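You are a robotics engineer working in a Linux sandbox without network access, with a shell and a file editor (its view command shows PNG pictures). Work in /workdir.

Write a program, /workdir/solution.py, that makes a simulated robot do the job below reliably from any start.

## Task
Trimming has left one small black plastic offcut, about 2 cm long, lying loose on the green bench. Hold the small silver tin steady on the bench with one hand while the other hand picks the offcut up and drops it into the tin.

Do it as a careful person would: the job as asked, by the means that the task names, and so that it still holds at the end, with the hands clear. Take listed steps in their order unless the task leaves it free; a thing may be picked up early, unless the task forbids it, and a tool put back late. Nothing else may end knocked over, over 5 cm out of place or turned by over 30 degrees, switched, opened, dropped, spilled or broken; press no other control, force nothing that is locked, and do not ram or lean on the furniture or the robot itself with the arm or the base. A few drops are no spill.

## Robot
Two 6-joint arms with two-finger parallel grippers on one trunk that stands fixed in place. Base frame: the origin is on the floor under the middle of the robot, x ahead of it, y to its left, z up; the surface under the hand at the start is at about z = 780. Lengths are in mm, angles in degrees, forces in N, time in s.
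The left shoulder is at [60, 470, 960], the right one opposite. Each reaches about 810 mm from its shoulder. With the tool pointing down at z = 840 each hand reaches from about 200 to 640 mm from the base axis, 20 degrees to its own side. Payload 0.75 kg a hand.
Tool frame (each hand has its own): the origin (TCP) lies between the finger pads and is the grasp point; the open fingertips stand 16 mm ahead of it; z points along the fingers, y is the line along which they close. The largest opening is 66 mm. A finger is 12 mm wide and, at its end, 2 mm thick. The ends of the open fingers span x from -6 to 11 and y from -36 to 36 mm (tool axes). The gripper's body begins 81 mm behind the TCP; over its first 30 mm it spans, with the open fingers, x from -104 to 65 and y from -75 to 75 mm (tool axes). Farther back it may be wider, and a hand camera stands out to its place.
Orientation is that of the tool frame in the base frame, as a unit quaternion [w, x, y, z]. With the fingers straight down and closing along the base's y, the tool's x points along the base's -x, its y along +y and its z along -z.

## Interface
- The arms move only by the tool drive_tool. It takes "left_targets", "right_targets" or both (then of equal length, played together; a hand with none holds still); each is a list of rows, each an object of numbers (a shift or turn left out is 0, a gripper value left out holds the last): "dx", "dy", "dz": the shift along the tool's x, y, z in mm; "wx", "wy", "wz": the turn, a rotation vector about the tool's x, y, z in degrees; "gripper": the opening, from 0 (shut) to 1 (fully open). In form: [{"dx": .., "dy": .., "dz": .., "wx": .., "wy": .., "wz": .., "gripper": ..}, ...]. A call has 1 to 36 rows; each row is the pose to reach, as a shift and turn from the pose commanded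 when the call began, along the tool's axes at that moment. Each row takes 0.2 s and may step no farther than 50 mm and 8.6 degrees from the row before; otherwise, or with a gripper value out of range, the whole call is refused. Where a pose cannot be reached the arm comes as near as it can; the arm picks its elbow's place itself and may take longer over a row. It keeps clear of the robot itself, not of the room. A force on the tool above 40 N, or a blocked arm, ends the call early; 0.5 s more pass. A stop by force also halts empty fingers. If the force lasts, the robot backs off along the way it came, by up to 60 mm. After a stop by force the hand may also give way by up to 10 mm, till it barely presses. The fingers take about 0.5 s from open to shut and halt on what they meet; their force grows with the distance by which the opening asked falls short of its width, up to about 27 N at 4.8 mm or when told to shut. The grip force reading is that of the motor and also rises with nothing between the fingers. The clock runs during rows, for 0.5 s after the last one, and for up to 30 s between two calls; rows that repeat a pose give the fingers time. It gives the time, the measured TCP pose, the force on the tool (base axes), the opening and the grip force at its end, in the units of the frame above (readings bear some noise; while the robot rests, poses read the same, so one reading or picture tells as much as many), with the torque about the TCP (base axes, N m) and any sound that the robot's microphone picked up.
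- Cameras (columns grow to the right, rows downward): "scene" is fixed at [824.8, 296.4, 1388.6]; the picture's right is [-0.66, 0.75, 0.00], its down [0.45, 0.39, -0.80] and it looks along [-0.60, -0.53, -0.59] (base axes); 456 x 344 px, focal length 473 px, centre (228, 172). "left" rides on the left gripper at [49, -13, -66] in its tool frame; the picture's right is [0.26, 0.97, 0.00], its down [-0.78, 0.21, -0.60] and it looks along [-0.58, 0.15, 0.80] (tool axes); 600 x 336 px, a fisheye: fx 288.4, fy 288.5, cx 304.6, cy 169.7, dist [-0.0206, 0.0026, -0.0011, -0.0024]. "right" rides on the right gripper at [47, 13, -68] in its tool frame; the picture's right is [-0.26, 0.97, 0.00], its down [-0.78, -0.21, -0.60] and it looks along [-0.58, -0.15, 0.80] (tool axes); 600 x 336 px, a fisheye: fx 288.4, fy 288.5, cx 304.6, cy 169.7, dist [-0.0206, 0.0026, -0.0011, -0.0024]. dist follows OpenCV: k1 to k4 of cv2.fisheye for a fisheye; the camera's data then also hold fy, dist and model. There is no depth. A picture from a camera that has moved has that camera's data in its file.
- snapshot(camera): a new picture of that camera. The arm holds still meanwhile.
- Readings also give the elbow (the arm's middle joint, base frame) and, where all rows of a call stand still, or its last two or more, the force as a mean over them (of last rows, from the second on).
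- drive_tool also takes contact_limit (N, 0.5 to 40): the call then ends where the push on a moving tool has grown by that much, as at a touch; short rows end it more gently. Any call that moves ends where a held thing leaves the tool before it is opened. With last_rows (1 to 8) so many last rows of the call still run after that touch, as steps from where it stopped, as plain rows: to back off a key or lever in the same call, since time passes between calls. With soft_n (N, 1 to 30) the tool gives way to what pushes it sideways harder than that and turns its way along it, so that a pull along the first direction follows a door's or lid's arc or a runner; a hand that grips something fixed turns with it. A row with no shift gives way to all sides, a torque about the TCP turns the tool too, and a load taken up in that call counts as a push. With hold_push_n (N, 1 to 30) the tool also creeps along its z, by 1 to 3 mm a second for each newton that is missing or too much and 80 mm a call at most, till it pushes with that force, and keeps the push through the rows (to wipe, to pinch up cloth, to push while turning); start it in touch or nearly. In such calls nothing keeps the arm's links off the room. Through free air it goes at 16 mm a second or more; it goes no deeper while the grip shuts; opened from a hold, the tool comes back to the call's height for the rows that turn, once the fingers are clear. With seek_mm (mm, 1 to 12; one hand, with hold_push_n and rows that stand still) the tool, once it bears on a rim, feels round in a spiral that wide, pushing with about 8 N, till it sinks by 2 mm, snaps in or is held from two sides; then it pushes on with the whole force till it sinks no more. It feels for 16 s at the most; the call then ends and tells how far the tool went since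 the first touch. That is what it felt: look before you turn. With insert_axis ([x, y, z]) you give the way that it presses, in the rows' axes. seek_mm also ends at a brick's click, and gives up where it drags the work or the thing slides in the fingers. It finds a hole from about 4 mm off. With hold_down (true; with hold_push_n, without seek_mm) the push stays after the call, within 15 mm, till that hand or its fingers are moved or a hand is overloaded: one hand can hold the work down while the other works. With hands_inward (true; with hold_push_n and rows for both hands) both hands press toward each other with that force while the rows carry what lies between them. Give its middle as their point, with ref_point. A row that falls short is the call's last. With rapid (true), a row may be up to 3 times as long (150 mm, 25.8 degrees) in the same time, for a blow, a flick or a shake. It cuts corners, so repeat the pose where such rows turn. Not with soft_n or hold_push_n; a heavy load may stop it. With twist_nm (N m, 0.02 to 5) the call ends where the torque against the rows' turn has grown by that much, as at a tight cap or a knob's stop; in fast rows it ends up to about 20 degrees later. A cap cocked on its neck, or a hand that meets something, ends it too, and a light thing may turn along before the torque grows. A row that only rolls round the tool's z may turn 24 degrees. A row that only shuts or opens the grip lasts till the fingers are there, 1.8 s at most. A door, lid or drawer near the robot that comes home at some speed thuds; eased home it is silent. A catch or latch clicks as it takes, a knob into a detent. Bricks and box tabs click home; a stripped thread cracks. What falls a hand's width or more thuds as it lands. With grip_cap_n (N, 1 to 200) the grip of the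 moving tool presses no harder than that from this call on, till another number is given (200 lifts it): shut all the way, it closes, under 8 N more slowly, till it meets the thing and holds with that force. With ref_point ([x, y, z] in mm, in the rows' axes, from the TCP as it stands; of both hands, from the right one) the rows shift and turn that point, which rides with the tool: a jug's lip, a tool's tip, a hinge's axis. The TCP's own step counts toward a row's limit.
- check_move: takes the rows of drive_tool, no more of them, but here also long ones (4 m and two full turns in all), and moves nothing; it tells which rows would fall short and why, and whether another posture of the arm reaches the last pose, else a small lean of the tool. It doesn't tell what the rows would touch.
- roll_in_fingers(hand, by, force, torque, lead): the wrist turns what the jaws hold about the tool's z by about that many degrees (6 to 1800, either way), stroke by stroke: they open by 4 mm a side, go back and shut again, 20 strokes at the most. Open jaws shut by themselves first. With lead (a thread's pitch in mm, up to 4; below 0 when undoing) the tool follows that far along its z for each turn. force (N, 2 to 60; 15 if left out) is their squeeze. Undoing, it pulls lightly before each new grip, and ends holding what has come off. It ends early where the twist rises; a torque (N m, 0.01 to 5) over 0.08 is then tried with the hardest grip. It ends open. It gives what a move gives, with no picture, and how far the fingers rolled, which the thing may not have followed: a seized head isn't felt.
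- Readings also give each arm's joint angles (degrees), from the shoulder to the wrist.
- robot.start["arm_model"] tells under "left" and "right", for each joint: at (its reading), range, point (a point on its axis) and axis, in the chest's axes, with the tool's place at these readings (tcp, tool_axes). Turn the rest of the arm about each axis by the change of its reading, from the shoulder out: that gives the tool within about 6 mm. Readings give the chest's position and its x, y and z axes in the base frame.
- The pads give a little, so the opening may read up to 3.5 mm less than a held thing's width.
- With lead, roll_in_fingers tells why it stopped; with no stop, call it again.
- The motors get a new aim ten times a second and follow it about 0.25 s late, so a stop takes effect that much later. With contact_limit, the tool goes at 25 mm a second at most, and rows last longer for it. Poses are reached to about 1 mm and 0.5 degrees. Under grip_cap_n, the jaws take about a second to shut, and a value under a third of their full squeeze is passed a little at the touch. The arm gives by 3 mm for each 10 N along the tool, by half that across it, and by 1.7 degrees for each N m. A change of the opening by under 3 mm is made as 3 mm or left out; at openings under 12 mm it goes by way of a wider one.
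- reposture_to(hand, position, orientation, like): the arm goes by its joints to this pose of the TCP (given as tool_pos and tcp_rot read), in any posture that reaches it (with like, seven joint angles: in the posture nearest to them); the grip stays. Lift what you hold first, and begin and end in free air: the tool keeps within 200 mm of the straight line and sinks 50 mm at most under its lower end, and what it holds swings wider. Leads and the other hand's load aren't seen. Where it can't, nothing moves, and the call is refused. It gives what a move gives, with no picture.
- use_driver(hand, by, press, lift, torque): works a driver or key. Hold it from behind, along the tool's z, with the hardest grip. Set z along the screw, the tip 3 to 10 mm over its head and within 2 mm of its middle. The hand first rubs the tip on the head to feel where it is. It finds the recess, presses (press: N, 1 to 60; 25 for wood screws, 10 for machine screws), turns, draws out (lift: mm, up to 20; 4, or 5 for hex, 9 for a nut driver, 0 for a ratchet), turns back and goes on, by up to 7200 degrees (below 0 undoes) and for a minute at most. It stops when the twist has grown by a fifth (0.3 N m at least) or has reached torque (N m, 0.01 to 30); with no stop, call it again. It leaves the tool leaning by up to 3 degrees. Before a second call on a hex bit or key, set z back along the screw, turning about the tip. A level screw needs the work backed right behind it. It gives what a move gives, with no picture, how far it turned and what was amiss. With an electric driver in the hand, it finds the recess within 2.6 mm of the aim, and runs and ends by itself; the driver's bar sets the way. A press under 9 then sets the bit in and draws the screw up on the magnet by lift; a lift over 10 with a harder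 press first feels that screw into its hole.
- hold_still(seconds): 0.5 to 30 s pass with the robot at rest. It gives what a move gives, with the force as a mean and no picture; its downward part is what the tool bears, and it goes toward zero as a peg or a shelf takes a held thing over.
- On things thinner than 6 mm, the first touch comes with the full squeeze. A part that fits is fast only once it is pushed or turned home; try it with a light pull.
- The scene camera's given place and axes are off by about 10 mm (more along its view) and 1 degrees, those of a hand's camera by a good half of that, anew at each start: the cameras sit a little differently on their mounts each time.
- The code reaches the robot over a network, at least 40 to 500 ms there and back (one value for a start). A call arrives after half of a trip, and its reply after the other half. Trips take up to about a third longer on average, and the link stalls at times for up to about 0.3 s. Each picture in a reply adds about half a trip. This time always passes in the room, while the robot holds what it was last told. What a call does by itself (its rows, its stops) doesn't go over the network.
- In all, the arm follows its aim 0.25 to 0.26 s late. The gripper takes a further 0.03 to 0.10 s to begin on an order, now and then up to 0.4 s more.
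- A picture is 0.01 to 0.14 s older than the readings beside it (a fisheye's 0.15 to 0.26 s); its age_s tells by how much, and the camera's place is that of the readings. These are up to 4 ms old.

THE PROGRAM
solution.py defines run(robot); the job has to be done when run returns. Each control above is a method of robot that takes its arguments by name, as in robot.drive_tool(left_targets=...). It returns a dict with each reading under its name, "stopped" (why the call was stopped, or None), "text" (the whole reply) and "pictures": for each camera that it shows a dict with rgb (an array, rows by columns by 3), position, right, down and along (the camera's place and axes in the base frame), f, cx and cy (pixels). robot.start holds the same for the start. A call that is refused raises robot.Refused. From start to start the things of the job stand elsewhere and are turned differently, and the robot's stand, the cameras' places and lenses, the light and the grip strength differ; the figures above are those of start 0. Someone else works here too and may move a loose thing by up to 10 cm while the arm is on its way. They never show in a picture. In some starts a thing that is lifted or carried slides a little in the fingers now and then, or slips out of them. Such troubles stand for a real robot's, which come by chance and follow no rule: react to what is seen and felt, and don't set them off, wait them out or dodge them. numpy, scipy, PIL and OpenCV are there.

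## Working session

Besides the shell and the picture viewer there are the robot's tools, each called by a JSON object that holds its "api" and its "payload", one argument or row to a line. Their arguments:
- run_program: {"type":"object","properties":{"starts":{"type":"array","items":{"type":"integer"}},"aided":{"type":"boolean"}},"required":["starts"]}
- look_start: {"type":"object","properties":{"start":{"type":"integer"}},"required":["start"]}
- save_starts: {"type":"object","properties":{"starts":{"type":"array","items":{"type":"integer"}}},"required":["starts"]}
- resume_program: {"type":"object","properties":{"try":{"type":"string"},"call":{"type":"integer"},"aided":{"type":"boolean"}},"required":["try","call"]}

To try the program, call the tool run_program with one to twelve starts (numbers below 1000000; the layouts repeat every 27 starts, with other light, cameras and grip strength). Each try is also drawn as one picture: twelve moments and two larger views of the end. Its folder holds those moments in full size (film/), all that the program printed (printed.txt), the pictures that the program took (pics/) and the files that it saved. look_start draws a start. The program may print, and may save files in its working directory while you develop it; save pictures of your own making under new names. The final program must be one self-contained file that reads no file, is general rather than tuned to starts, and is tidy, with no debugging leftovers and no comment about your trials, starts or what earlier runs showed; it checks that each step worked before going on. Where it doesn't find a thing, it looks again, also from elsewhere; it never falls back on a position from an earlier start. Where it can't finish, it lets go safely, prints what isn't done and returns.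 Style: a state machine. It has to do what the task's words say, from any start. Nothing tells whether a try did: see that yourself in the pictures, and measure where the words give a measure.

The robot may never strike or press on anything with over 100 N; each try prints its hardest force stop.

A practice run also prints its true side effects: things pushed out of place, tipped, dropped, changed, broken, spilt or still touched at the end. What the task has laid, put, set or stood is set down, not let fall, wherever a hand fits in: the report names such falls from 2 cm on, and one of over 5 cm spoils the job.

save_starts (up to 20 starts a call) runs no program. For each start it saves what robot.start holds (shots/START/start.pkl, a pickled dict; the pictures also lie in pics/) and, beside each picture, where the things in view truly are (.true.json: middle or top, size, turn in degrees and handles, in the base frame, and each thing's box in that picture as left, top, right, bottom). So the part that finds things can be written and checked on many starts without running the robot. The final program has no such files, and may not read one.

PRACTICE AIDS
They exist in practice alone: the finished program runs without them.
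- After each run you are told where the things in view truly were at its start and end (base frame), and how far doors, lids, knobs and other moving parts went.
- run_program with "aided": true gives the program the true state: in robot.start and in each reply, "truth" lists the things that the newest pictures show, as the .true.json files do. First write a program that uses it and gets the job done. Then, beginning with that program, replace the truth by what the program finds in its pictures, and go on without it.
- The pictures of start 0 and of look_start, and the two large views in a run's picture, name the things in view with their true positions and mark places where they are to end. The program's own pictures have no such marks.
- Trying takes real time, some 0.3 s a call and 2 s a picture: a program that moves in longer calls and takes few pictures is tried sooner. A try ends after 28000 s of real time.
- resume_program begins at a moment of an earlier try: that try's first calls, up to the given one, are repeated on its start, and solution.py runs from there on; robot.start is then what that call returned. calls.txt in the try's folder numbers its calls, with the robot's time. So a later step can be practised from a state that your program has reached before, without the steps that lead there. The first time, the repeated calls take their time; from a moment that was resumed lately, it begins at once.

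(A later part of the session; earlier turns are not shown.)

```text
   line r tip [ 541.6 -218.3  845. ] miss [-1.9 -0.7 -7.3] rot [0.1 1.  0. ] F [-4.0, -1.5, -8.6] lag [ 0.1  0.7 -2.2 -0.1]
== drop t 77.0 call 33
   grips [2.4, 4.4] {'name': 'offcut tin', 'centre': [462.0, -99.0, 798.0], 'size': [90.0, 120.0, 35.0], 'yaw': 171.0, 'tilt': 0, 'foot_top_z': [780.0, 815.0]} {'name': 'plastic offcut', 'centre': [538.0, -219.0, 841.0], 'size': [19.0, 6.0, 5.0], 'yaw': -162.0, 'tilt': 48, 'foot_top_z': [836.0, 845.0]}
   travel r [ 462.7 -108.8  856.1] miss [ 0.9 -3.2 -0.9] q [  30.   48.  -88.   66.   37. -101.] gaps [ 20. 218. 168.  36.]
   grips [2.4, 4.4] {'name': 'offcut tin', 'centre': [462.0, -99.0, 798.0], 'size': [90.0, 120.0, 35.0], 'yaw': 171.0, 'tilt': 0, 'foot_top_z': [780.0, 815.0]} {'name': 'plastic offcut', 'centre': [463.0, -105.0, 844.0], 'size': [19.0, 6.0, 5.0], 'yaw': -100.0, 'tilt': 60, 'foot_top_z': [835.0, 853.0]}
   line r tip [464.4 -99.6 798. ] miss [-0.2 -1.8 -0.4] rot [0.4 0.4 0. ] F [-11.7, -9.3, 6.0] lag [ 0.3  0.6 -2.2 -0.4]
   grips [2.4, 4.4] {'name': 'offcut tin', 'centre': [462.0, -99.0, 798.0], 'size': [90.0, 120.0, 35.0], 'yaw': 171.0, 'tilt': 0, 'foot_top_z': [780.0, 815.0]} {'name': 'plastic offcut', 'centre': [462.0, -103.0, 801.0], 'size': [19.0, 6.0, 5.0], 'yaw': -100.0, 'tilt': 60, 'foot_top_z': [791.0, 810.0]}
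   line r tip [ 464.5 -101.   836.4] miss [ 0.9 -0.1  4. ] rot [ 0.4 -0.3 -0.8] F [1.0, 0.5, -8.6] lag [ 0.4  0.6 -1.8 -0.5]
   travel r [ 250. -330. 1020.] miss [-0.2 -2.2  4.7] q [  36.  103. -109.   -0.   82.    7.] gaps [188. 189. 351. 293.]
== check t 93.7 call 39
   line l tip [424.3 -66.8 835.8] miss [-1.8 -0.1 -5.6] rot [-0.9 -0.1 -0.2] F [-1.5, 2.3, -8.1] lag [ 0.6  0.6 -2.2  0.3]
   travel l [ 250.  330. 1020.] miss [-0.7  2.2  6.7] q [ -36.  104. -110.   -0.   82.   -6.] gaps [190. 190. 352. 509.]
   travel r [ 432.8 -128.5  968.8] miss [-0.3  0.7 -0.9] q [ 43.  47. -51.  -0.  87.   0.] gaps [131. 266. 177. 333.]
   sighting 44 True guess 0.97 walls 4 [464.2 -99.7] 80.2 misfit 0.5 truth [462.0, -99.0, 797.0] 171.0 [-0.8  0.7 -1.   2.2 -1.7 -2.6 -0.2 -0.4 -0.1] mount 1.00
== finish t 105.1 call 44
   travel r [ 250. -330. 1020.] miss [-1.6 -0.3  5. ] q [  37.  103. -109.    0.   82.    7.] gaps [188. 185. 352. 507.]
Done: the offcut is in the tin.
end t 109.2 calls 45 cpu 10

start 7: the program ran to its end; ended at 135 s after 57 calls; force stops 0; side effects: none; picture: runs/010_start7/film.png
truly, at the start (base frame, mm): offcut tin middle [317.0, -49.0, 797.0], turned 153.0 degrees; plastic offcut middle [491.0, -324.0, 783.0], turned -84.0 degrees; sprue nippers middle [563.0, -7.0, 785.0], turned 6.0 degrees; black nipper handle middle [556.0, 35.0, 785.0], turned to 20.0 degrees (shut 0.0, open 20.0); plastic frame middle [555.0, -193.0, 798.0], turned -94.0 degrees
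truly, at the end (base frame, mm): offcut tin middle [272.0, -19.0, 797.0], turned 153.0 degrees; plastic offcut middle [285.0, -35.0, 787.0], turned -59.0 degrees; plastic frame middle [555.0, -193.0, 798.0], turned -94.0 degrees; top drawer middle [376.0, -525.0, 650.0], slid to 0.0 (shut 0.0, open 380.0)
truly, parts that move: black nipper handle turns from 0 (shut) to 20 (open) degrees: 20 at the start, 20 to 20 on the way, 20 at the end; top drawer slides from 0 (shut) to 380 (open) mm: 0 at the start, 0 to 0 on the way, 0 at the end; count key slides from 0 (shut) to 5 (open) mm: -0 at the start, -0 to -0 on the way, -0 at the end; gauge switch slides from 0 (shut) to 18 (open) mm: 0 at the start, 0 to 0 on the way, 0 at the end
2  0.3 -1.6 -0.2]
   line r tip [ 482.9 -325.   777. ] miss [0.2 0.1 2.6] rot [-0.2  0.1 -0.1] F [-2.3, -0.9, 7.1] lag [ 0.2  0.3 -1.6 -0.2]
   line r tip [ 482.9 -325.   774. ] miss [0.5 0.2 5.4] rot [-0.1 -0.1 -0. ] F [-4.3, -0.8, 12.2] lag [ 0.2  0.3 -1.6 -0.2]
   shut r width 4.7 tip [ 482.1 -324.6  779.2] F [-2.2, -1.5, 17.1]
   line r tip [ 482.9 -325.   845. ] miss [-1.3 -0.9 -2.7] rot [-0.1  0.1 -0.1] F [-0.5, -0.8, -8.5] lag [ 0.2  0.3 -1.6 -0.5]
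== drop t 107.8 call 46
   grips [2.5, 4.5] {'name': 'offcut tin', 'centre': [272.0, -20.0, 797.0], 'size': [90.0, 120.0, 35.0], 'yaw': 153.0, 'tilt': 0, 'foot_top_z': [780.0, 815.0]} {'name': 'plastic offcut', 'centre': [489.0, -325.0, 845.0], 'size': [19.0, 6.0, 5.0], 'yaw': -85.0, 'tilt': 13, 'foot_top_z': [842.0, 849.0]}
   travel r [274.2 -50.5 857.7] miss [2.4 0.8 1.9] q [  50.   53.  -89.   43.   51. -100.] gaps [ 23. 101. 317.  56.]
   grips [2.5, 4.5] {'name': 'offcut tin', 'centre': [272.0, -20.0, 797.0], 'size': [90.0, 120.0, 35.0], 'yaw': 153.0, 'tilt': 0, 'foot_top_z': [780.0, 815.0]} {'name': 'plastic offcut', 'centre': [283.0, -42.0, 847.0], 'size': [19.0, 6.0, 5.0], 'yaw': -57.0, 'tilt': 36, 'foot_top_z': [839.0, 854.0]}
   line r tip [270.9 -45.2 810. ] miss [1.4 0.3 2.1] rot [ 0.2  0.5 -0.3] F [2.7, 0.8, 5.6] lag [ 0.4  0.5 -1.6 -0.5]
   grips [2.5, 4.5] {'name': 'offcut tin', 'centre': [272.0, -20.0, 797.0], 'size': [90.0, 120.0, 35.0], 'yaw': 153.0, 'tilt': 0, 'foot_top_z': [780.0, 815.0]} {'name': 'plastic offcut', 'centre': [282.0, -42.0, 815.0], 'size': [19.0, 6.0, 5.0], 'yaw': -57.0, 'tilt': 35, 'foot_top_z': [807.0, 822.0]}
   line r tip [271.3 -44.3 835.8] miss [ 1.5 -0.7 -1.2] rot [-0.2  0.7 -0. ] F [-0.5, -0.3, -8.8] lag [ 0.4  0.6 -1.8 -0.1]
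   travel r [ 250. -330. 1020.] miss [-2.5 -0.3  3.3] q [  36.  103. -110.    1.   82.    5.] gaps [187. 187. 352. 328.]
== check t 120.8 call 51
   line l tip [236.   21.5 835.7] miss [-1.   1.4  2. ] rot [-0.4  0.3  0.5] F [-2.8, 2.1, -9.7] lag [ 1.   0.2 -1.2 -0.4]
   travel l [257.5  -9.3 974.3] miss [ 1.2 -1.  -3.9] q [-68.  33. -25.   0. 108.  -1.] gaps [134. 133. 354. 141.]
   sighting 56 True guess 0.92 walls 4 [262.9 -22.4] 62.8 misfit 1.0 truth [272.0, -19.0, 797.0] 153.0 [ 0.6  0.9 -0.6 -3.6  1.6 -4.5  0.2  0.  -0.1] mount 1.00
== finish t 130.7 call 56
   travel l [ 250.  330. 1020.] miss [0.1 1.4 5.7] q [ -36.  103. -109.   -0.   82.   -6.] gaps [189. 186. 349. 506.]
Done: the offcut is in the tin.
end t 135.2 calls 57 cpu 15

start 8: the program ran to its end; ended at 109 s after 48 calls; force stops 0; side effects: none; picture: runs/010_start8/film.png
truly, at the start (base frame, mm): offcut tin middle [352.0, -12.0, 797.0], turned 174.0 degrees; plastic offcut middle [543.0, -308.0, 783.0], turned -178.0 degrees; sprue nippers middle [663.0, 7.0, 785.0], turned 6.0 degrees; black nipper handle middle [656.0, 49.0, 785.0], turned to 20.0 degrees (shut 0.0, open 20.0); plastic frame middle [655.0, -193.0, 798.0], turned -94.0 degrees
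truly, at the end (base frame, mm): offcut tin middle [350.0, -13.0, 797.0], turned 174.0 degrees; plastic offcut middle [338.0, -30.0, 787.0], turned -150.0 degrees
truly, parts that move: black nipper handle turns from 0 (shut) to 20 (open) degrees: 20 at the start, 20 to 20 on the way, 20 at the end; top drawer slides from 0 (shut) to 380 (open) mm: 0 at the start, 0 to 0 on the way, 0 at the end; kitchen scale tare button slides from 0 (shut) to 2 (open) mm: -0 at the start, -0 to -0 on the way, -0 at the end; middle drawer slides from 0 (shut) to 380 (open) mm: 0 at the start, 0 to 0 on the way, 0 at the end; gauge switch slides from 0 (shut) to 18 (open) mm: 0 at the start, 0 to 0 on the way, 0 at the end; count key slides from 0 (shut) to 5 (open) mm: -0 at the start, -0 to -0 on the way, -0 at the end
5] lag [ 0.4  0.3 -1.5 -0.3]
   line r tip [ 535.3 -307.3  774. ] miss [0.7 0.5 5.6] rot [0.1 0.1 0.1] F [4.7, 3.0, 13.9] lag [ 0.4  0.3 -1.5 -0.3]
   shut r width 4.4 tip [ 537.2 -311.3  779.5] F [-13.5, -5.4, 13.3]
   line r tip [ 535.3 -307.3  845. ] miss [-2.4  1.3 -3.1] rot [ 0.1  0.6 -0.1] F [-0.7, -0.9, -9.1] lag [ 0.3  0.3 -1.8 -0.3]
== drop t 81.2 call 36
   grips [2.4, 4.4] {'name': 'offcut tin', 'centre': [350.0, -13.0, 798.0], 'size': [90.0, 120.0, 35.0], 'yaw': 174.0, 'tilt': 0, 'foot_top_z': [780.0, 815.0]} {'name': 'plastic offcut', 'centre': [540.0, -307.0, 845.0], 'size': [19.0, 6.0, 5.0], 'yaw': -177.0, 'tilt': 66, 'foot_top_z': [841.0, 848.0]}
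   travel r [321.7 -27.5 857.7] miss [ 2.5 -1.5  0.3] q [ 68.  52. -89. -44.  35.  76.] gaps [ 22.  76. 339.  53.]
   grips [2.4, 4.4] {'name': 'offcut tin', 'centre': [350.0, -13.0, 797.0], 'size': [90.0, 120.0, 35.0], 'yaw': 174.0, 'tilt': 0, 'foot_top_z': [780.0, 815.0]} {'name': 'plastic offcut', 'centre': [335.0, -28.0, 845.0], 'size': [19.0, 6.0, 5.0], 'yaw': -155.0, 'tilt': 69, 'foot_top_z': [837.0, 854.0]}
   line r tip [327.4 -25.  810. ] miss [ 2.6 -1.5  0.7] rot [ 0.3 -0.6 -0.4] F [1.1, 3.2, 6.3] lag [ 0.4  0.2 -1.8 -0.4]
   line r tip [327.4 -25.  810. ] miss [ 1.  -1.6 -1.4] rot [ 0.3 -0.1 -0.1] F [-5.1, -12.5, 3.6] lag [ 0.3  0.1 -1.8 -0.5]
   grips [2.4, 4.4] {'name': 'offcut tin', 'centre': [350.0, -13.0, 797.0], 'size': [90.0, 120.0, 35.0], 'yaw': 174.0, 'tilt': 0, 'foot_top_z': [780.0, 815.0]} {'name': 'plastic offcut', 'centre': [333.0, -28.0, 811.0], 'size': [19.0, 6.0, 5.0], 'yaw': -155.0, 'tilt': 69, 'foot_top_z': [803.0, 819.0]}
   line r tip [328.2 -24.9 835.7] miss [0.5 2.5 0.4] rot [-0.1 -0.3  0.1] F [2.8, 2.4, -7.5] lag [ 0.2  0.2 -2.  -0.2]
   travel r [ 250. -330. 1020.] miss [0.  1.3 6.7] q [  36.  103. -109.    1.   82.    6.] gaps [190. 191. 351. 341.]
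== check t 95.3 call 42
   line l tip [390.8   8.3 835.7] miss [-3.   1.5 -3.6] rot [-0.4 -0.5 -0.3] F [0.3, 1.6, -9.7] lag [ 0.7  0.3 -1.6 -0.4]
   travel l [324.2  25.8 969.2] miss [ 1.6  2.1 -0. ] q [-59.  45. -47.   0.  89.  -0.] gaps [133. 174. 295. 198.]
   sighting 47 True guess 1.00 walls 4 [345.  -11.4] 84.2 misfit 0.8 truth [350.0, -13.0, 797.0] 174.0 [-1.8 -0.3  0.   4.2  0.4 -2.2  0.  -0.3 -0.1] mount 1.00
== finish t 105.4 call 47
   travel l [ 250.  330. 1020.] miss [1.1 0.9 4.3] q [ -36.  103. -109.   -1.   82.   -5.] gaps [187. 185. 350. 506.]
Done: the offcut is in the tin.
end t 109.3 calls 48 cpu 11

start 9: the program ran to its end; ended at 113 s after 54 calls; force stops 0; side effects: none; picture: runs/010_start9/film.png
truly, at the start (base frame, mm): offcut tin middle [343.0, 48.0, 797.0], turned 170.0 degrees; plastic offcut middle [374.0, -103.0, 783.0], turned 151.0 degrees; black nipper handle middle [531.0, 93.0, 785.0], turned to 20.0 degrees (shut 0.0, open 20.0); sprue nippers middle [538.0, 52.0, 785.0], turned 6.0 degrees; plastic frame middle [655.0, -243.0, 798.0], turned -94.0 degrees
truly, at the end (base frame, mm): offcut tin middle [370.0, 125.0, 797.0], turned 171.0 degrees; plastic offcut middle [370.0, 108.0, 787.0], turned -158.0 degrees; black nipper handle middle [531.0, 93.0, 785.0], turned to 20.0 degrees (shut 0.0, open 20.0)
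truly, parts that move: black nipper handle turns from 0 (shut) to 20 (open) degrees: 20 at the start, 20 to 20 on the way, 20 at the end
7 -1.5 -0.2]
   line r tip [ 373.5 -101.1  777. ] miss [ 1.2 -0.5  2.8] rot [-0.2 -0.1  0.2] F [6.5, 7.4, 13.1] lag [ 0.4  0.7 -1.5 -0.2]
   line r tip [ 373.5 -101.1  774. ] miss [ 1.4 -0.2  5.8] rot [-0.4 -0.2  0.2] F [4.4, 4.0, 17.9] lag [ 0.4  0.7 -1.5 -0.2]
   shut r width 4.5 tip [ 373.8 -102.9  779.8] F [-3.4, -6.3, 17.9]
   line r tip [ 373.5 -101.1  845. ] miss [-0.8 -0.6 -2.7] rot [ 0.5 -0.1  0.1] F [0.2, -1.3, -8.4] lag [ 0.3  0.7 -1.8 -0.1]
== drop t 90.4 call 43
   grips [2.5, 4.2] {'name': 'offcut tin', 'centre': [370.0, 125.0, 797.0], 'size': [90.0, 120.0, 35.0], 'yaw': 171.0, 'tilt': 0, 'foot_top_z': [780.0, 815.0]} {'name': 'plastic offcut', 'centre': [372.0, -102.0, 845.0], 'size': [19.0, 6.0, 5.0], 'yaw': 151.0, 'tilt': 16, 'foot_top_z': [842.0, 849.0]}
   travel r [359.7 106.1 856.1] miss [ 0.6 -0.6 -2.6] q [ 72.  28. -49. -49.  48.  79.] gaps [ 18.  93. 327.  40.]
   grips [2.5, 4.2] {'name': 'offcut tin', 'centre': [370.0, 125.0, 797.0], 'size': [90.0, 120.0, 35.0], 'yaw': 171.0, 'tilt': 0, 'foot_top_z': [780.0, 815.0]} {'name': 'plastic offcut', 'centre': [367.0, 107.0, 840.0], 'size': [19.0, 6.0, 5.0], 'yaw': -159.0, 'tilt': 47, 'foot_top_z': [831.0, 849.0]}
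   line r tip [368.5 109.4 810. ] miss [ 0.  -1.1 -2.2] rot [ 0.1  0.1 -1. ] F [-0.5, 1.3, 4.4] lag [ 0.3  0.5 -1.8 -0.2]
   grips [2.5, 4.2] {'name': 'offcut tin', 'centre': [370.0, 125.0, 797.0], 'size': [90.0, 120.0, 35.0], 'yaw': 171.0, 'tilt': 0, 'foot_top_z': [780.0, 815.0]} {'name': 'plastic offcut', 'centre': [366.0, 107.0, 808.0], 'size': [19.0, 6.0, 5.0], 'yaw': -158.0, 'tilt': 47, 'foot_top_z': [799.0, 818.0]}
   line r tip [368.5 107.9 836.4] miss [ 0.3 -1.5 -6.3] rot [ 0.4  0.3 -0.3] F [2.7, 5.1, -8.4] lag [ 0.2  0.5 -2.3 -0.1]
   travel r [ 250. -330. 1020.] miss [-4.3  0.3  3.6] q [  37.  103. -110.    0.   82.    7.] gaps [187. 186. 355. 428.]
== check t 103.8 call 49
   line l tip [375.4 183.5 835.7] miss [-0.5  0.2 -2.8] rot [-0.2  0.5 -0.1] F [-2.4, 2.3, -8.4] lag [ 0.4  0.6 -1.9 -0. ]
   travel l [379.9 115.4 974.5] miss [ 0.7  1.4 -0.2] q [-48.  36. -32.   0. 114.  -0.] gaps [140. 221. 213. 292.]
   sighting 53 True guess 0.94 walls 4 [370.9 125.4] 80.8 misfit 0.6 truth [370.0, 125.0, 797.0] 171.0 [-0.   0.2 -0.3 -0.1 -0.4 -2.2 -0.4 -0.3 -0.1] mount 1.00
== finish t 109.4 call 53
   travel l [ 250.  330. 1020.] miss [-1.1 -0.5  2.6] q [ -36.  103. -110.   -0.   82.   -6.] gaps [186. 183. 351. 504.]
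Done: the offcut is in the tin.
end t 112.8 calls 54 cpu 15

start 11: the program ran to its end; ended at 214 s after 99 calls; force stops 0; side effects: none; picture: runs/010_start11/film.png
truly, at the start (base frame, mm): offcut tin middle [315.0, 84.0, 797.0], turned 149.0 degrees; plastic offcut middle [262.0, -233.0, 783.0], turned 159.0 degrees; black nipper handle middle [556.0, 49.0, 785.0], turned to 20.0 degrees (shut 0.0, open 20.0); sprue nippers middle [563.0, 7.0, 785.0], turned 6.0 degrees; plastic frame middle [555.0, -143.0, 798.0], turned -94.0 degrees
truly, at the end (base frame, mm): offcut tin middle [273.0, 123.0, 797.0], turned 149.0 degrees; plastic offcut middle [262.0, -233.0, 783.0], turned 160.0 degrees; black nipper handle middle [556.0, 49.0, 785.0], turned to 20.0 degrees (shut 0.0, open 20.0); sprue nippers middle [563.0, 7.0, 785.0], turned 6.0 degrees; plastic frame middle [555.0, -143.0, 798.0], turned -94.0 degrees; top drawer middle [376.0, -475.0, 650.0], slid to 0.0 (shut 0.0, open 380.0); middle drawer middle [376.0, -475.0, 507.0], slid to 0.0 (shut 0.0, open 380.0)
truly, parts that move: black nipper handle turns from 0 (shut) to 20 (open) degrees: 20 at the start, 20 to 20 on the way, 20 at the end; top drawer slides from 0 (shut) to 380 (open) mm: 0 at the start, 0 to 0 on the way, 0 at the end; middle drawer slides from 0 (shut) to 380 (open) mm: 0 at the start, 0 to 0 on the way, 0 at the end
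9)) truth [262.0, -233.0, 783.0] 160.0
   line r tip [ 263.6 -230.6  812.5] miss [ 0.6  0.1 -1.7] rot [0.  0.  0.2] F [2.2, 1.8, 7.3] lag [ 0.6  0.5 -1.2 -0.4]
   line r tip [ 263.6 -230.6  790. ] miss [-0.1 -0.4  1.1] rot [-0.1  0.  -0.1] F [2.7, 2.7, 6.5] lag [ 0.8  0.4 -1.2 -0.4]
   line r tip [ 263.6 -230.6  777. ] miss [0.7 0.2 2.1] rot [-0.   0.1 -0.1] F [2.9, 1.8, 14.9] lag [ 0.8  0.4 -1.2 -0.4]
   line r tip [ 263.6 -230.6  774. ] miss [1.  0.4 5.1] rot [-0.2  0.  -0.1] F [0.9, 1.1, 24.1] lag [ 0.8  0.4 -1.2 -0.4]
   shut r width 17.6 tip [ 263.9 -231.7  779.2] F [-2.1, -5.3, 27.4]
pick: the fingers missed the offcut
== recover t 182.0 call 84
   line r tip [ 263.9 -231.7  835. ] miss [0.5 0.4 0.7] rot [-0.2 -0.1  0. ] F [0.3, -2.0, -11.0] lag [ 0.8  0.4 -1.1 -0.4]
== find_offcut t 183.9 call 85
   travel r [ 211.6 -291.7 1028. ] miss [-0.6 -2.   0.5] q [  50.  103. -109.   -0.   84.    0.] gaps [192. 178. 406. 381.]
   travel r [ 243.  -255.9  910.2] miss [-0.7 -0.6 -1.1] q [  50.   86. -117.   -0.   59.    0.] gaps [ 72.  74. 374. 290.]
   offcut 89 (array([ 263.2, -231.2]), 160, np.float64(0.95)) truth [262.0, -233.0, 783.0] 160.0
== make_plan t 189.6 call 89
   plan left (34, (array([ 26.2, -43.4]), 797.0, 0, -30), (180, 0), (array([-32.,   0.]), 810.0, 0, 34))
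== pick t 189.6 call 89
   travel r [ 266.6 -232.5  861.5] miss [-0.1 -0.3 -0.1] q [  49.   74. -114.   -0.   50.   70.] gaps [ 25.  89. 327. 267.]
   offcut 91 (array([ 263.4, -230.8]), 160, np.float64(0.99)) truth [262.0, -233.0, 783.0] 160.0
   line r tip [ 263.4 -230.8  812.5] miss [ 1.  -0.4  0.1] rot [ 0.1 -0.2 -0.1] F [2.4, 2.1, 7.7] lag [ 0.8  0.5 -1.1 -0.4]
   line r tip [ 263.4 -230.8  790. ] miss [ 0.7 -0.5 -0.1] rot [ 0.1 -0.3 -0.1] F [2.0, 3.1, 6.2] lag [ 0.8  0.5 -1.1 -0.4]
   line r tip [ 263.4 -230.8  777. ] miss [-0.2 -1.1  2.1] rot [ 0.1  0.2 -0.2] F [1.7, 0.6, 18.2] lag [ 0.8  0.5 -1.1 -0.4]
   line r tip [ 263.4 -230.8  774. ] miss [-0.2 -1.   5.2] rot [ 0.1  0.2 -0.2] F [0.3, -1.3, 26.7] lag [ 0.8  0.5 -1.1 -0.4]
   shut r width 19.6 tip [ 263.2 -232.   779. ] F [-1.7, -3.9, 27.1]
pick: the fingers missed the offcut
== give_up t 208.2 call 96
   line l tip [324.4 123.9 835.7] miss [-0.3  0.4 -0.2] rot [-0.  -0.   0.2] F [0.1, -0.7, -11.3] lag [ 0.9  0.2 -1.4 -0.6]
   line r tip [ 263.2 -232.   835. ] miss [-0.9  0.4  1. ] rot [ 0.1 -0.2  0.2] F [0.1, -0.6, -11.1] lag [ 0.8  0.5 -0.9 -0.4]
Not done: the offcut has not been seen in the tin.
end t 213.4 calls 99 cpu 19

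start 12: the program ran to its end; ended at 193 s after 99 calls; force stops 0; side effects: none; picture: runs/010_start12/film.png
truly, at the start (base frame, mm): offcut tin middle [409.0, -39.0, 797.0], turned -145.0 degrees; plastic offcut middle [291.0, -218.0, 783.0], turned 68.0 degrees; black nipper handle middle [606.0, -8.0, 785.0], turned to 20.0 degrees (shut 0.0, open 20.0); sprue nippers middle [613.0, -49.0, 785.0], turned 6.0 degrees; plastic frame middle [605.0, -193.0, 798.0], turned -94.0 degrees; blue wiping cloth middle [615.0, -570.0, 783.0], its own corners [[551.0, -513.0, 781.0], [550.0, -519.0, 783.0], [553.0, -519.0, 784.0], [556.0, -514.0, 786.0]], 27% lying open
truly, at the end (base frame, mm): offcut tin middle [345.0, -39.0, 797.0], turned -142.0 degrees; plastic offcut middle [287.0, -217.0, 783.0], turned 69.0 degrees; sprue nippers middle [613.0, -49.0, 785.0], turned 6.0 degrees; black nipper handle middle [606.0, -8.0, 785.0], turned to 20.0 degrees (shut 0.0, open 20.0); plastic frame middle [605.0, -193.0, 798.0], turned -94.0 degrees
truly, parts that move: black nipper handle turns from 0 (shut) to 20 (open) degrees: 20 at the start, 20 to 20 on the way, 20 at the end; top drawer slides from 0 (shut) to 380 (open) mm: 0 at the start, 0 to 0 on the way, 0 at the end; middle drawer slides from 0 (shut) to 380 (open) mm: 0 at the start, 0 to 0 on the way, 0 at the end
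20.] miss [-1.9  1.3  2.8] q [ -36.  103. -110.   -0.   82.   -6.] gaps [186. 182. 352. 496.]
   travel r [ 232.2 -275.8 1027.9] miss [-1.4  1.1  1.1] q [  49.   97. -104.   -0.   83.   -0.] gaps [192. 181. 385. 439.]
   travel r [ 244.  -230.1  910. ] miss [-1.9  0.2 -0.7] q [  53.   82. -113.    0.   59.    0.] gaps [ 73.  74. 377. 405.]
   offcut 81 (array([ 264.4, -204.6]), 75, np.float64(0.95)) truth [287.0, -217.0, 783.0] 69.0
== make_plan t 150.7 call 81
   plan left (53, (array([26.2, 43.4]), 797.0, 0, -30), (0, 0), (array([0., 0.]), 798.0, 0, 46))
   plan right None
== hold_tin t 150.7 call 81
   travel r [ 250. -330. 1020.] miss [-2.   1.2  3.8] q [  37.  102. -109.    0.   83.    6.] gaps [187. 183. 352. 504.]
   travel l [316.8 -19.1 859.5] miss [ 2.  -1.8  6.3] q [-66.  49. -80.  18.  31. 149.] gaps [ 33.  75. 338. 237.]
   sighting 85 True guess 1.08 walls 3 [374.  -17.8] 132.3 misfit 0.7 truth [344.0, -40.0, 797.0] -142.0 [ 3.  -0.2  0.4  2.1  1.3 -0.4 -0.  -0.  -0. ] mount 1.00
   line l tip [324.3 -27.6 797. ] miss [0.4 0.4 2.5] rot [0.2 0.5 0.5] F [-1.0, -1.5, 5.0] lag [ 0.9  0.1 -1.2 -1.1]
   shut l width 2.4 tip [325.1 -26.2 797.6] F [-0.7, 3.4, 3.8]
   line l tip [325.1 -26.2 794.6] miss [ 0.5 -0.5  3. ] rot [-0.2  0.2  0. ] F [-4.8, 5.3, 9.5] lag [ 0.9  0.1 -1.2 -1.1]
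== pick t 172.9 call 89
   travel r [ 265.3 -201.1  861.5] miss [1.8 2.1 1.1] q [  53.   70. -108.   -0.   51.  -23.] gaps [ 26.  77. 352.  64.]
   offcut 91 (array([ 265.5, -204.5]), 75, np.float64(0.97)) truth [287.0, -217.0, 783.0] 69.0
   line r tip [ 265.5 -204.5  812.5] miss [-0.9 -0.2 -0.9] rot [0.  0.1 0.1] F [-1.1, -0.6, 5.9] lag [ 0.6  0.3 -1.5 -0.7]
   line r tip [ 265.5 -204.5  790. ] miss [-0.1  0.5  0.7] rot [-0.   0.   0.2] F [1.0, 1.7, 6.5] lag [ 0.6  0.4 -1.5 -0.6]
   line r tip [ 265.5 -204.5  777. ] miss [0.7 0.9 3.2] rot [-0.   0.   0.2] F [-2.1, 0.5, 16.4] lag [ 0.6  0.4 -1.5 -0.6]
   line r tip [ 265.5 -204.5  774. ] miss [0.8 0.9 6.1] rot [ 0.1 -0.   0.2] F [-0.4, 1.5, 28.0] lag [ 0.6  0.4 -1.5 -0.6]
   shut r width 19.2 tip [ 266.  -203.3  780.1] F [-2.5, 0.7, 27.4]
pick: the fingers missed the offcut
== give_up t 188.7 call 96
   line l tip [325.1 -27.2 835.7] miss [ 2.  -0.2  0.8] rot [ 0.5 -0.1  0.1] F [-0.2, 1.1, -9.4] lag [ 0.9  0.2 -1.4 -0.6]
   line r tip [ 266.  -203.3  835. ] miss [0.9 0.1 2.3] rot [ 0.3  0.2 -0.3] F [-0.5, 1.9, -9.3] lag [ 0.6  0.4 -1.4 -0.4]
Not done: the offcut has not been seen in the tin.
end t 193.4 calls 99 cpu 23

start 14: the program ran to its end; ended at 94 s after 46 calls; force stops 0; side effects: none; picture: runs/010_start14/film.png
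truly, at the start (base frame, mm): offcut tin middle [443.0, 58.0, 797.0], turned -92.0 degrees; plastic offcut middle [431.0, -182.0, 783.0], turned -84.0 degrees; plastic frame middle [655.0, -193.0, 798.0], turned -94.0 degrees; sprue nippers middle [663.0, 70.0, 785.0], turned 6.0 degrees
truly, at the end (base frame, mm): offcut tin middle [444.0, 56.0, 797.0], turned -92.0 degrees; plastic offcut middle [459.0, 40.0, 787.0], turned -93.0 degrees
truly, parts that move: black nipper handle turns from 0 (shut) to 20 (open) degrees: 20 at the start, 20 to 20 on the way, 20 at the end
ag [ 0.5  0.5 -1.5 -0.3]
   line r tip [ 427.7 -183.1  777. ] miss [-0.1  0.2  4.1] rot [-0.  -0.2  0.4] F [-0.4, 0.1, 11.7] lag [ 0.5  0.5 -1.5 -0.3]
   line r tip [ 427.7 -183.1  774. ] miss [0.1 0.1 7. ] rot [ 0.4 -0.1  0.1] F [-7.6, -6.4, 15.3] lag [ 0.5  0.5 -1.5 -0.3]
   shut r width 4.2 tip [ 425.4 -182.6  781.2] F [-3.5, -2.3, 18.2]
   line r tip [ 427.7 -183.1  845. ] miss [-2.2 -0.1 -0.7] rot [-0.5  0.2 -0.1] F [-1.2, -0.5, -8.9] lag [ 0.5  0.5 -1.6 -0.3]
== drop t 70.7 call 35
   grips [2.2, 4.4] {'name': 'offcut tin', 'centre': [444.0, 56.0, 797.0], 'size': [90.0, 120.0, 35.0], 'yaw': -92.0, 'tilt': 0, 'foot_top_z': [780.0, 815.0]} {'name': 'plastic offcut', 'centre': [429.0, -182.0, 846.0], 'size': [19.0, 6.0, 5.0], 'yaw': -84.0, 'tilt': 18, 'foot_top_z': [843.0, 850.0]}
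   travel r [455.2  34.5 857.7] miss [-0.  -2.2 -2.5] q [ 45.  29. -46.  29.  51. -57.] gaps [ 19. 227. 166.  39.]
   grips [2.2, 4.2] {'name': 'offcut tin', 'centre': [444.0, 56.0, 797.0], 'size': [90.0, 120.0, 35.0], 'yaw': -92.0, 'tilt': 0, 'foot_top_z': [780.0, 815.0]} {'name': 'plastic offcut', 'centre': [459.0, 35.0, 839.0], 'size': [19.0, 6.0, 5.0], 'yaw': -93.0, 'tilt': 37, 'foot_top_z': [831.0, 847.0]}
   line r tip [455.3  40.7 810. ] miss [ 0.1 -0.5 -1.3] rot [-0.2  0.2  0.4] F [3.0, 2.0, 5.3] lag [ 0.3  0.8 -1.6 -0.2]
   grips [2.2, 4.2] {'name': 'offcut tin', 'centre': [444.0, 56.0, 797.0], 'size': [90.0, 120.0, 35.0], 'yaw': -92.0, 'tilt': 0, 'foot_top_z': [780.0, 815.0]} {'name': 'plastic offcut', 'centre': [459.0, 37.0, 809.0], 'size': [19.0, 6.0, 5.0], 'yaw': -92.0, 'tilt': 37, 'foot_top_z': [801.0, 817.0]}
   line r tip [455.6  39.6 835.8] miss [-1.  -0.5 -5.5] rot [-0.2  0.5  0.6] F [1.0, 0.0, -8.2] lag [ 0.2  0.8 -2.  -0.2]
   travel r [ 250. -330. 1020.] miss [-3.2 -1.2  3.1] q [  36.  103. -110.    1.   82.    6.] gaps [186. 186. 354. 386.]
== check t 81.3 call 40
   line l tip [382.5  67.4 835.8] miss [-1.1  1.6 -3. ] rot [-0.5 -0.5 -0.2] F [-1.2, 0.0, -9.6] lag [ 0.6  0.5 -1.7 -0.2]
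   travel l [410.7  89.6 969.1] miss [-0.3 -0.7 -1.6] q [-47.  45. -46.  -0.  88.  -1.] gaps [131. 245. 203. 291.]
   sighting 45 True guess 0.99 walls 4 [441.1  56.9] -1.3 misfit 0.6 truth [444.0, 56.0, 797.0] -92.0 [ 0.4  0.1  0.  -0.5  1.3 -2.4  0.2 -0.1 -0. ] mount 1.00
== finish t 90.5 call 45
   travel l [ 250.  330. 1020.] miss [-1.3  0.3  3.4] q [ -36.  103. -109.   -0.   82.   -6.] gaps [187. 183. 352. 507.]
Done: the offcut is in the tin.
end t 94.2 calls 46 cpu 8

start 15: the program ran to its end; ended at 113 s after 45 calls; force stops 0; side effects: none; picture: runs/010_start15/film.png
truly, at the start (base frame, mm): offcut tin middle [376.0, -43.0, 797.0], turned 102.0 degrees; plastic offcut middle [443.0, -165.0, 783.0], turned 80.0 degrees; black nipper handle middle [656.0, -14.0, 785.0], turned to 20.0 degrees (shut 0.0, open 20.0); sprue nippers middle [663.0, -56.0, 785.0], turned 6.0 degrees; plastic frame middle [655.0, -193.0, 798.0], turned -94.0 degrees
truly, at the end (base frame, mm): offcut tin middle [376.0, -43.0, 797.0], turned 102.0 degrees; plastic offcut middle [396.0, -57.0, 787.0], turned 103.0 degrees
truly, parts that move: black nipper handle turns from 0 (shut) to 20 (open) degrees: 20 at the start, 20 to 20 on the way, 20 at the end; top drawer slides from 0 (shut) to 380 (open) mm: 0 at the start, 0 to 0 on the way, 0 at the end; gauge switch slides from 0 (shut) to 18 (open) mm: 0 at the start, 0 to 0 on the way, 0 at the end
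 0.4  0.7 -1.5 -0.2]
   line r tip [ 448.6 -161.4  777. ] miss [ 1.1 -0.4  5.3] rot [ 0.  -0.4  0.1] F [6.6, 4.0, 15.9] lag [ 0.4  0.7 -1.5 -0.2]
   line r tip [ 448.6 -161.4  774. ] miss [ 1.2 -0.4  8.3] rot [ 0.2 -0.4  0.2] F [0.7, -0.8, 17.1] lag [ 0.4  0.7 -1.5 -0.2]
   shut r width 4.5 tip [ 449.7 -161.3  782.3] F [-9.2, -7.1, 16.2]
   line r tip [ 448.6 -161.4  845. ] miss [-2.4  1.  -4.3] rot [-0.4  0.1 -0.3] F [-0.3, 0.5, -9.3] lag [ 0.3  0.6 -1.8 -0.4]
== drop t 85.2 call 34
   grips [2.4, 4.5] {'name': 'offcut tin', 'centre': [377.0, -44.0, 797.0], 'size': [90.0, 120.0, 35.0], 'yaw': 103.0, 'tilt': 0, 'foot_top_z': [780.0, 815.0]} {'name': 'plastic offcut', 'centre': [441.0, -165.0, 842.0], 'size': [19.0, 6.0, 5.0], 'yaw': 79.0, 'tilt': 4, 'foot_top_z': [839.0, 845.0]}
   travel r [401.2 -60.3 857.7] miss [ 0.5 -0.6 -0.9] q [ 40.  45. -76.  40.  50. -86.] gaps [ 20. 194. 205.  40.]
   grips [2.4, 4.5] {'name': 'offcut tin', 'centre': [377.0, -44.0, 797.0], 'size': [90.0, 120.0, 35.0], 'yaw': 103.0, 'tilt': 0, 'foot_top_z': [780.0, 815.0]} {'name': 'plastic offcut', 'centre': [396.0, -60.0, 841.0], 'size': [19.0, 6.0, 5.0], 'yaw': 102.0, 'tilt': 34, 'foot_top_z': [834.0, 849.0]}
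   line r tip [399.8 -54.2 810. ] miss [ 1.5 -1.5  1.3] rot [0.2 0.2 0.2] F [2.3, 2.4, 5.6] lag [ 0.5  0.6 -1.8 -0.4]
   grips [2.4, 4.5] {'name': 'offcut tin', 'centre': [377.0, -44.0, 798.0], 'size': [90.0, 120.0, 35.0], 'yaw': 103.0, 'tilt': 0, 'foot_top_z': [780.0, 815.0]} {'name': 'plastic offcut', 'centre': [397.0, -61.0, 811.0], 'size': [19.0, 6.0, 5.0], 'yaw': 102.0, 'tilt': 35, 'foot_top_z': [804.0, 819.0]}
   line r tip [401.3 -55.8 835.7] miss [-1.2 -0.5 -0. ] rot [-0.3  0.1 -0.2] F [-0.7, 0.5, -8.9] lag [ 0.5  0.6 -1.8 -0.4]
   travel r [ 250. -330. 1020.] miss [-2.7  0.2  2.8] q [  36.  103. -110.    0.   82.    6.] gaps [186. 186. 353. 283.]
== check t 97.7 call 39
   line l tip [321.  -44.7 835.7] miss [-0.5  2.3 -3.7] rot [-0.  -0.5 -0. ] F [-0.9, 0.8, -9.4] lag [ 0.7  0.5 -1.6 -0.4]
   travel l [343.9  17.2 959.2] miss [ 0.2 -0.2  0.3] q [-58.  49. -55.  -0.  74.  -0.] gaps [123. 182. 286. 206.]
   sighting 44 True guess 1.00 walls 4 [380.3 -41.2] 12.6 misfit 1.0 truth [376.0, -43.0, 797.0] 102.0 [-0.3  0.3 -0.9  1.6 -2.3  2.9 -0.2  0.   0. ] mount 1.00
== finish t 108.5 call 44
   travel l [ 250.  330. 1020.] miss [-0.9  1.5  4.6] q [ -36.  103. -109.   -1.   82.   -6.] gaps [188. 185. 351. 506.]
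Done: the offcut is in the tin.
end t 113.2 calls 45 cpu 9

start 17: the program ran to its end; ended at 153 s after 67 calls; force stops 0; side effects: none; picture: runs/010_start17/film.png
truly, at the start (base frame, mm): offcut tin middle [313.0, 148.0, 797.0], turned -137.0 degrees; plastic offcut middle [325.0, 22.0, 783.0], turned -9.0 degrees; sprue nippers middle [511.0, 101.0, 785.0], turned 6.0 degrees; black nipper handle middle [504.0, 143.0, 785.0], turned to 20.0 degrees (shut 0.0, open 20.0); plastic frame middle [555.0, -193.0, 798.0], turned -94.0 degrees; stretch film roll middle [580.0, 710.0, 905.0], turned -90.0 degrees
truly, at the end (base frame, mm): offcut tin middle [354.0, 226.0, 797.0], turned -136.0 degrees; plastic offcut middle [353.0, 202.0, 787.0], turned 68.0 degrees; black nipper handle middle [504.0, 143.0, 785.0], turned to 20.0 degrees (shut 0.0, open 20.0); plastic frame middle [555.0, -193.0, 798.0], turned -94.0 degrees; sprue nippers middle [511.0, 101.0, 785.0], turned 6.0 degrees; top drawer middle [376.0, -525.0, 650.0], slid to 0.0 (shut 0.0, open 380.0)
truly, parts that move: black nipper handle turns from 0 (shut) to 20 (open) degrees: 20 at the start, 20 to 20 on the way, 20 at the end; gauge switch slides from 0 (shut) to 18 (open) mm: 0 at the start, 0 to 0 on the way, 0 at the end; top drawer slides from 0 (shut) to 380 (open) mm: 0 at the start, 0 to 0 on the way, 0 at the end
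, 5.4] lag [ 0.7  0.7 -1.5 -0.2]
   line r tip [328.1  16.9 777. ] miss [0.5 0.1 2.9] rot [-0.   0.   0.1] F [0.2, 1.9, 9.6] lag [ 0.7  0.7 -1.5 -0.2]
   line r tip [328.1  16.9 774. ] miss [0.3 0.9 5.8] rot [-0.4 -0.   0.1] F [10.4, 15.4, 13.3] lag [ 0.7  0.7 -1.5 -0.2]
   shut r width 4.5 tip [328.1  16.1 779.9] F [-2.5, -5.6, 13.3]
   line r tip [328.1  16.9 845. ] miss [-1.3 -1.8 -5.2] rot [ 0.6 -0.1 -0.1] F [-0.8, -3.8, -9.5] lag [ 0.7  0.6 -1.6 -0.7]
== drop t 128.2 call 57
   grips [2.2, 4.5] {'name': 'offcut tin', 'centre': [355.0, 226.0, 797.0], 'size': [90.0, 120.0, 35.0], 'yaw': -136.0, 'tilt': 0, 'foot_top_z': [780.0, 815.0]} {'name': 'plastic offcut', 'centre': [323.0, 21.0, 843.0], 'size': [19.0, 6.0, 5.0], 'yaw': -8.0, 'tilt': 7, 'foot_top_z': [840.0, 846.0]}
   travel r [355.9 188.1 856.1] miss [ 1.   0.7 -0.6] q [ 64.  19. -32.  14.  32. -19.] gaps [ 20. 116. 282.  50.]
   grips [2.2, 4.5] {'name': 'offcut tin', 'centre': [355.0, 226.0, 797.0], 'size': [90.0, 120.0, 35.0], 'yaw': -136.0, 'tilt': 0, 'foot_top_z': [780.0, 815.0]} {'name': 'plastic offcut', 'centre': [353.0, 201.0, 843.0], 'size': [19.0, 6.0, 5.0], 'yaw': 74.0, 'tilt': 58, 'foot_top_z': [833.0, 852.0]}
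   line r tip [358.5 197.1 810. ] miss [-1.2 -1.  -1.4] rot [-0.3  0.3  0.1] F [-1.1, -1.2, 5.4] lag [ 0.8  0.4 -1.6 -0.7]
   grips [2.2, 4.5] {'name': 'offcut tin', 'centre': [355.0, 226.0, 797.0], 'size': [90.0, 120.0, 35.0], 'yaw': -136.0, 'tilt': 0, 'foot_top_z': [780.0, 815.0]} {'name': 'plastic offcut', 'centre': [351.0, 199.0, 810.0], 'size': [19.0, 6.0, 5.0], 'yaw': 74.0, 'tilt': 58, 'foot_top_z': [800.0, 819.0]}
   line r tip [361.6 194.5 836.3] miss [-3.9  0.1 -2.9] rot [-0.   0.3 -0.2] F [4.5, 7.2, -8.9] lag [ 0.8  0.3 -1.5 -1.2]
   travel r [ 250. -330. 1020.] miss [-1.3 -6.1  5.8] q [  34.  103. -110.    1.   83.    4.] gaps [189. 190. 351. 544.]
== check t 142.8 call 62
   line l tip [327.  272.5 835.4] miss [-0.2 -0.3  2.4] rot [ 0.2 -0.1  0.3] F [-1.5, 1.1, -8.4] lag [ 0.7  0.4 -1.1 -0.3]
   travel l [369.4 212.2 974.5] miss [ 0.9  0.3 -1.8] q [-40.  55. -64.   0. 101.  -0.] gaps [138. 214. 212. 391.]
   sighting 66 True guess 0.99 walls 4 [358.9 220.6] 134.0 misfit 1.0 truth [354.0, 226.0, 797.0] -136.0 [ 1.2  0.3 -0.  -4.8 -1.3  1.6 -0.1 -0.3  0. ] mount 1.00
== finish t 150.0 call 66
   travel l [ 250.  330. 1020.] miss [1.  2.8 2.1] q [ -36.  102. -109.    0.   82.   -6.] gaps [185. 182. 349. 512.]
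Done: the offcut is in the tin.
end t 153.3 calls 67 cpu 17
```

```bash
cd /workdir && for d in runs/010*; do echo "### $d: $(grep -E '^[a-z_]+: |^Not|!!' $d/printed.txt | cut -c1-110 | tr '\n' '|')"; done; echo; sed -n '/== pick/,/== drop/p' runs/010_start3/printed.txt | cut -c1-260; echo; grep -E 'sighting|^==|^[a-z_]+: ' runs/010_start12/printed.txt | cut -c1-200 | head -40
```

```text
### runs/010_start1: 
### runs/010_start11: hold_tin: the tin is no longer where it was|pick: the fingers missed the offcut|pick: the fingers missed the offcut|pick: the fingers missed the offcut|pick: the fingers missed the offcut|Not done: the offcut has not been seen in the tin.|
### runs/010_start12: hold_tin: the tin is no longer where it was|pick: the fingers missed the offcut|pick: the fingers missed the offcut|hold_tin: the tin is no longer where it was|pick: the fingers missed the offcut|Not done: the offcut has not been seen in the tin.|
### runs/010_start14: 
### runs/010_start15: 
### runs/010_start17: hold_tin: the tin is no longer where it was|hold_tin: the tin is no longer where it was|
### runs/010_start2: 
### runs/010_start3: hold_tin: stopped in row 4 (left hand): the force on the tool passed its limit at 41 N (the readings are from |
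### runs/010_start6: 
### runs/010_start7: hold_tin: the tin is no longer where it was|
### runs/010_start8: 
### runs/010_start9: hold_tin: the tin is no longer where it was|

== pick t 76.1 call 38
   travel r [507.1 -88.1 861.8] miss [-0.1  4.7 -7.2] q [ 38.  25. -33.   9.  78. -59.] gaps [ 17. 244. 109. 149.]
   offcut 40 (array([513.8, -61.4]), 92, np.float64(0.94)) truth [516.0, -60.0, 783.0] -87.0
== make_plan t 79.4 call 40
   plan left (52, (array([ 58.4, -11.2]), 797.0, 270, -30), (0, 20), (array([-16.,  17.]), 810.0, 330, 34))
== pick t 79.4 call 40
   travel r [514.7 -85.8 859.5] miss [ -1.1   2.4 -12.1] q [ 35.  28. -42.  18.  68. -63.] gaps [ 10. 258. 103. 171.]
   offcut 42 (array([513.3, -62.2]), 92, np.float64(0.96)) truth [516.0, -60.0, 783.0] -87.0
   line r tip [513.8 -73.3 812.3] miss [-4.3  1.2 -9.5] rot [-1.5  0.7  0.3] F [-17.8, -14.6, 2.6] lag [-0.5  1.5 -1.7 -0.1]
   line r tip [513.3 -62.2 791.7] miss [5.  4.2 5.2] rot [ 0.6 -0.8 -0.5] F [-20.5, -16.9, 3.2] lag [-0.9  1.8 -1.8  1.1]
   line r tip [513.3 -62.2 791.7] miss [ 1.5  2.  -1.8] rot [ 0.4 -0.   0.2] F [12.5, 9.1, -0.5] lag [-1.   2.2 -2.2  1.2]
   line r tip [513.3 -62.2 791.7] miss [-4.9 -1.1 -4.9] rot [-1.2  0.5  0.1] F [14.1, 12.1, -3.2] lag [-1.   2.2 -2.5  1.2]
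   line r tip [513.3 -62.2 791.7] miss [-2.4 -0.8 -4.5] rot [-0.7  0.3 -0.2] F [8.2, 6.3, -4.1] lag [-1.1  2.2 -2.8  1.2]
   line r tip [513.3 -62.2 778.7] miss [0.3 0.2 2.9] rot [ 0.2 -0.1 -0.4] F [-18.5, -13.4, 6.1] lag [-1.1  2.2 -2.8  1.2]
   line r tip [513.3 -62.2 775.7] miss [3.4 2.5 6.2] rot [ 0.8 -0.5 -0.4] F [-20.7, -14.3, 4.0] lag [-1.1  2.2 -2.8  1.2]
   shut r width 4.4 tip [518.2 -59.  781.9] F [-19.8, -14.5, 2.7]
   line r tip [514.2 -84.4 842.8] miss [-1.6 -0.7 -6.9] rot [-0.6  0.4 -0.3] F [23.4, 17.1, -5.0] lag [-1.2  2.2 -3.3  1.2]
== drop t 94.6 call 51

== find_tin t 0.0 call 0
== measure t 0.0 call 0
   sighting 3 True guess 1.00 walls 4 [407.8 -33.2] 125.0 misfit 0.4 truth [409.0, -39.0, 797.0] -145.0 [-0.1  0.1 -0.2  1.7  1.1  0.4 -0.   0.   0. ] mount 1.00
   sighting 5 True guess 1.00 walls 4 [411.6 -31.3] 126.1 misfit 0.3 truth [409.0, -39.0, 797.0] -145.0 [-0.1  0.1 -0.3  2.2  0.9 -0.7 -0.1  0.  -0. ] mount 1.00
   sighting 8 True guess 1.00 walls 4 [410.7 -30.4] 125.9 misfit 0.7 truth [409.0, -39.0, 797.0] -145.0 [-0.1  0.2 -0.3  2.2  1.2 -0.3 -0.1  0.  -0. ] mount 1.00
   sighting 11 True guess 0.96 walls 4 [407.  -33.6] 125.6 misfit 0.3 truth [409.0, -39.0, 797.0] -145.0 [-0.  -0.3  0.3  1.2 -0.7  2.2 -0.   0.   0. ] mount 1.00
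   sighting 13 True guess 0.99 walls 4 [407.7 -33.4] 125.7 misfit 0.6 truth [409.0, -39.0, 797.0] -145.0 [ 0.2 -0.  -0.1  1.  -1.   2.3  0.2 -0.1  0. ] mount 1.00
   sighting 16 True guess 0.97 walls 4 [406.  -34.9] 125.6 misfit 1.0 truth [409.0, -39.0, 797.0] -145.0 [ 0.4 -0.  -0.   0.8 -0.5  2.8  0.1 -0.4  0.1] mount 1.00
== find_offcut t 33.1 call 16
== make_plan t 37.2 call 18
== hold_tin t 37.2 call 18
   sighting 21 False guess 1.00 walls - [406.  -34.9] 125.6 misfit 1.0 truth [409.0, -39.0, 797.0] -145.0 [-0.7 -0.   0.   2.2  1.3 -0.5 -0.1 -0.  -0. ] mount 1.00
hold_tin: the tin is no longer where it was
== recover t 44.5 call 21
== find_tin t 44.5 call 21
== measure t 49.0 call 23
   sighting 25 True guess 1.00 walls 4 [406.9 -35.7] 125.5 misfit 0.3 truth [409.0, -39.0, 797.0] -145.0 [-0.7 -0.2  0.4  2.2  1.4 -0.5 -0.1 -0.  -0. ] mount 1.00
== find_offcut t 51.3 call 25
== make_plan t 58.3 call 30
== hold_tin t 58.3 call 30
   sighting 33 True guess 0.32 walls 4 [407.1 -37.5] 125.8 misfit 0.5 truth [409.0, -39.0, 797.0] -145.0 [-0.7 -0.4  0.7  2.1  1.5 -0.7  0.  -0.  -0. ] mount 1.00
== pick t 73.7 call 37
pick: the fingers missed the offcut
== recover t 89.5 call 45
== find_offcut t 91.3 call 46
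== make_plan t 95.4 call 50
== pick t 95.4 call 50
pick: the fingers missed the offcut
== recover t 111.7 call 57
== find_tin t 116.4 call 60
== measure t 122.1 call 63
   sighting 65 True guess 0.97 walls 4 [406.7 -37.8] 125.9 misfit 0.9 truth [409.0, -39.0, 797.0] -144.0 [ 0.1  0.2 -0.3  0.8 -0.5  2.6  0.2 -0.3  0.1] mount 1.00
== find_offcut t 124.3 call 65
== make_plan t 129.6 call 69
== hold_tin t 129.6 call 69
   sighting 72 False guess 0.86 walls - [406.7 -37.8] 125.9 misfit 0.9 truth [344.0, -40.0, 797.0] -142.0 [-0.7 -0.5  0.8  2.1  1.5 -0.7  0.  -0.  -0. ] mount 1.00
hold_tin: the tin is no longer where it was
== recover t 137.0 call 72
== find_tin t 137.0 call 72
== measure t 141.4 call 74
```

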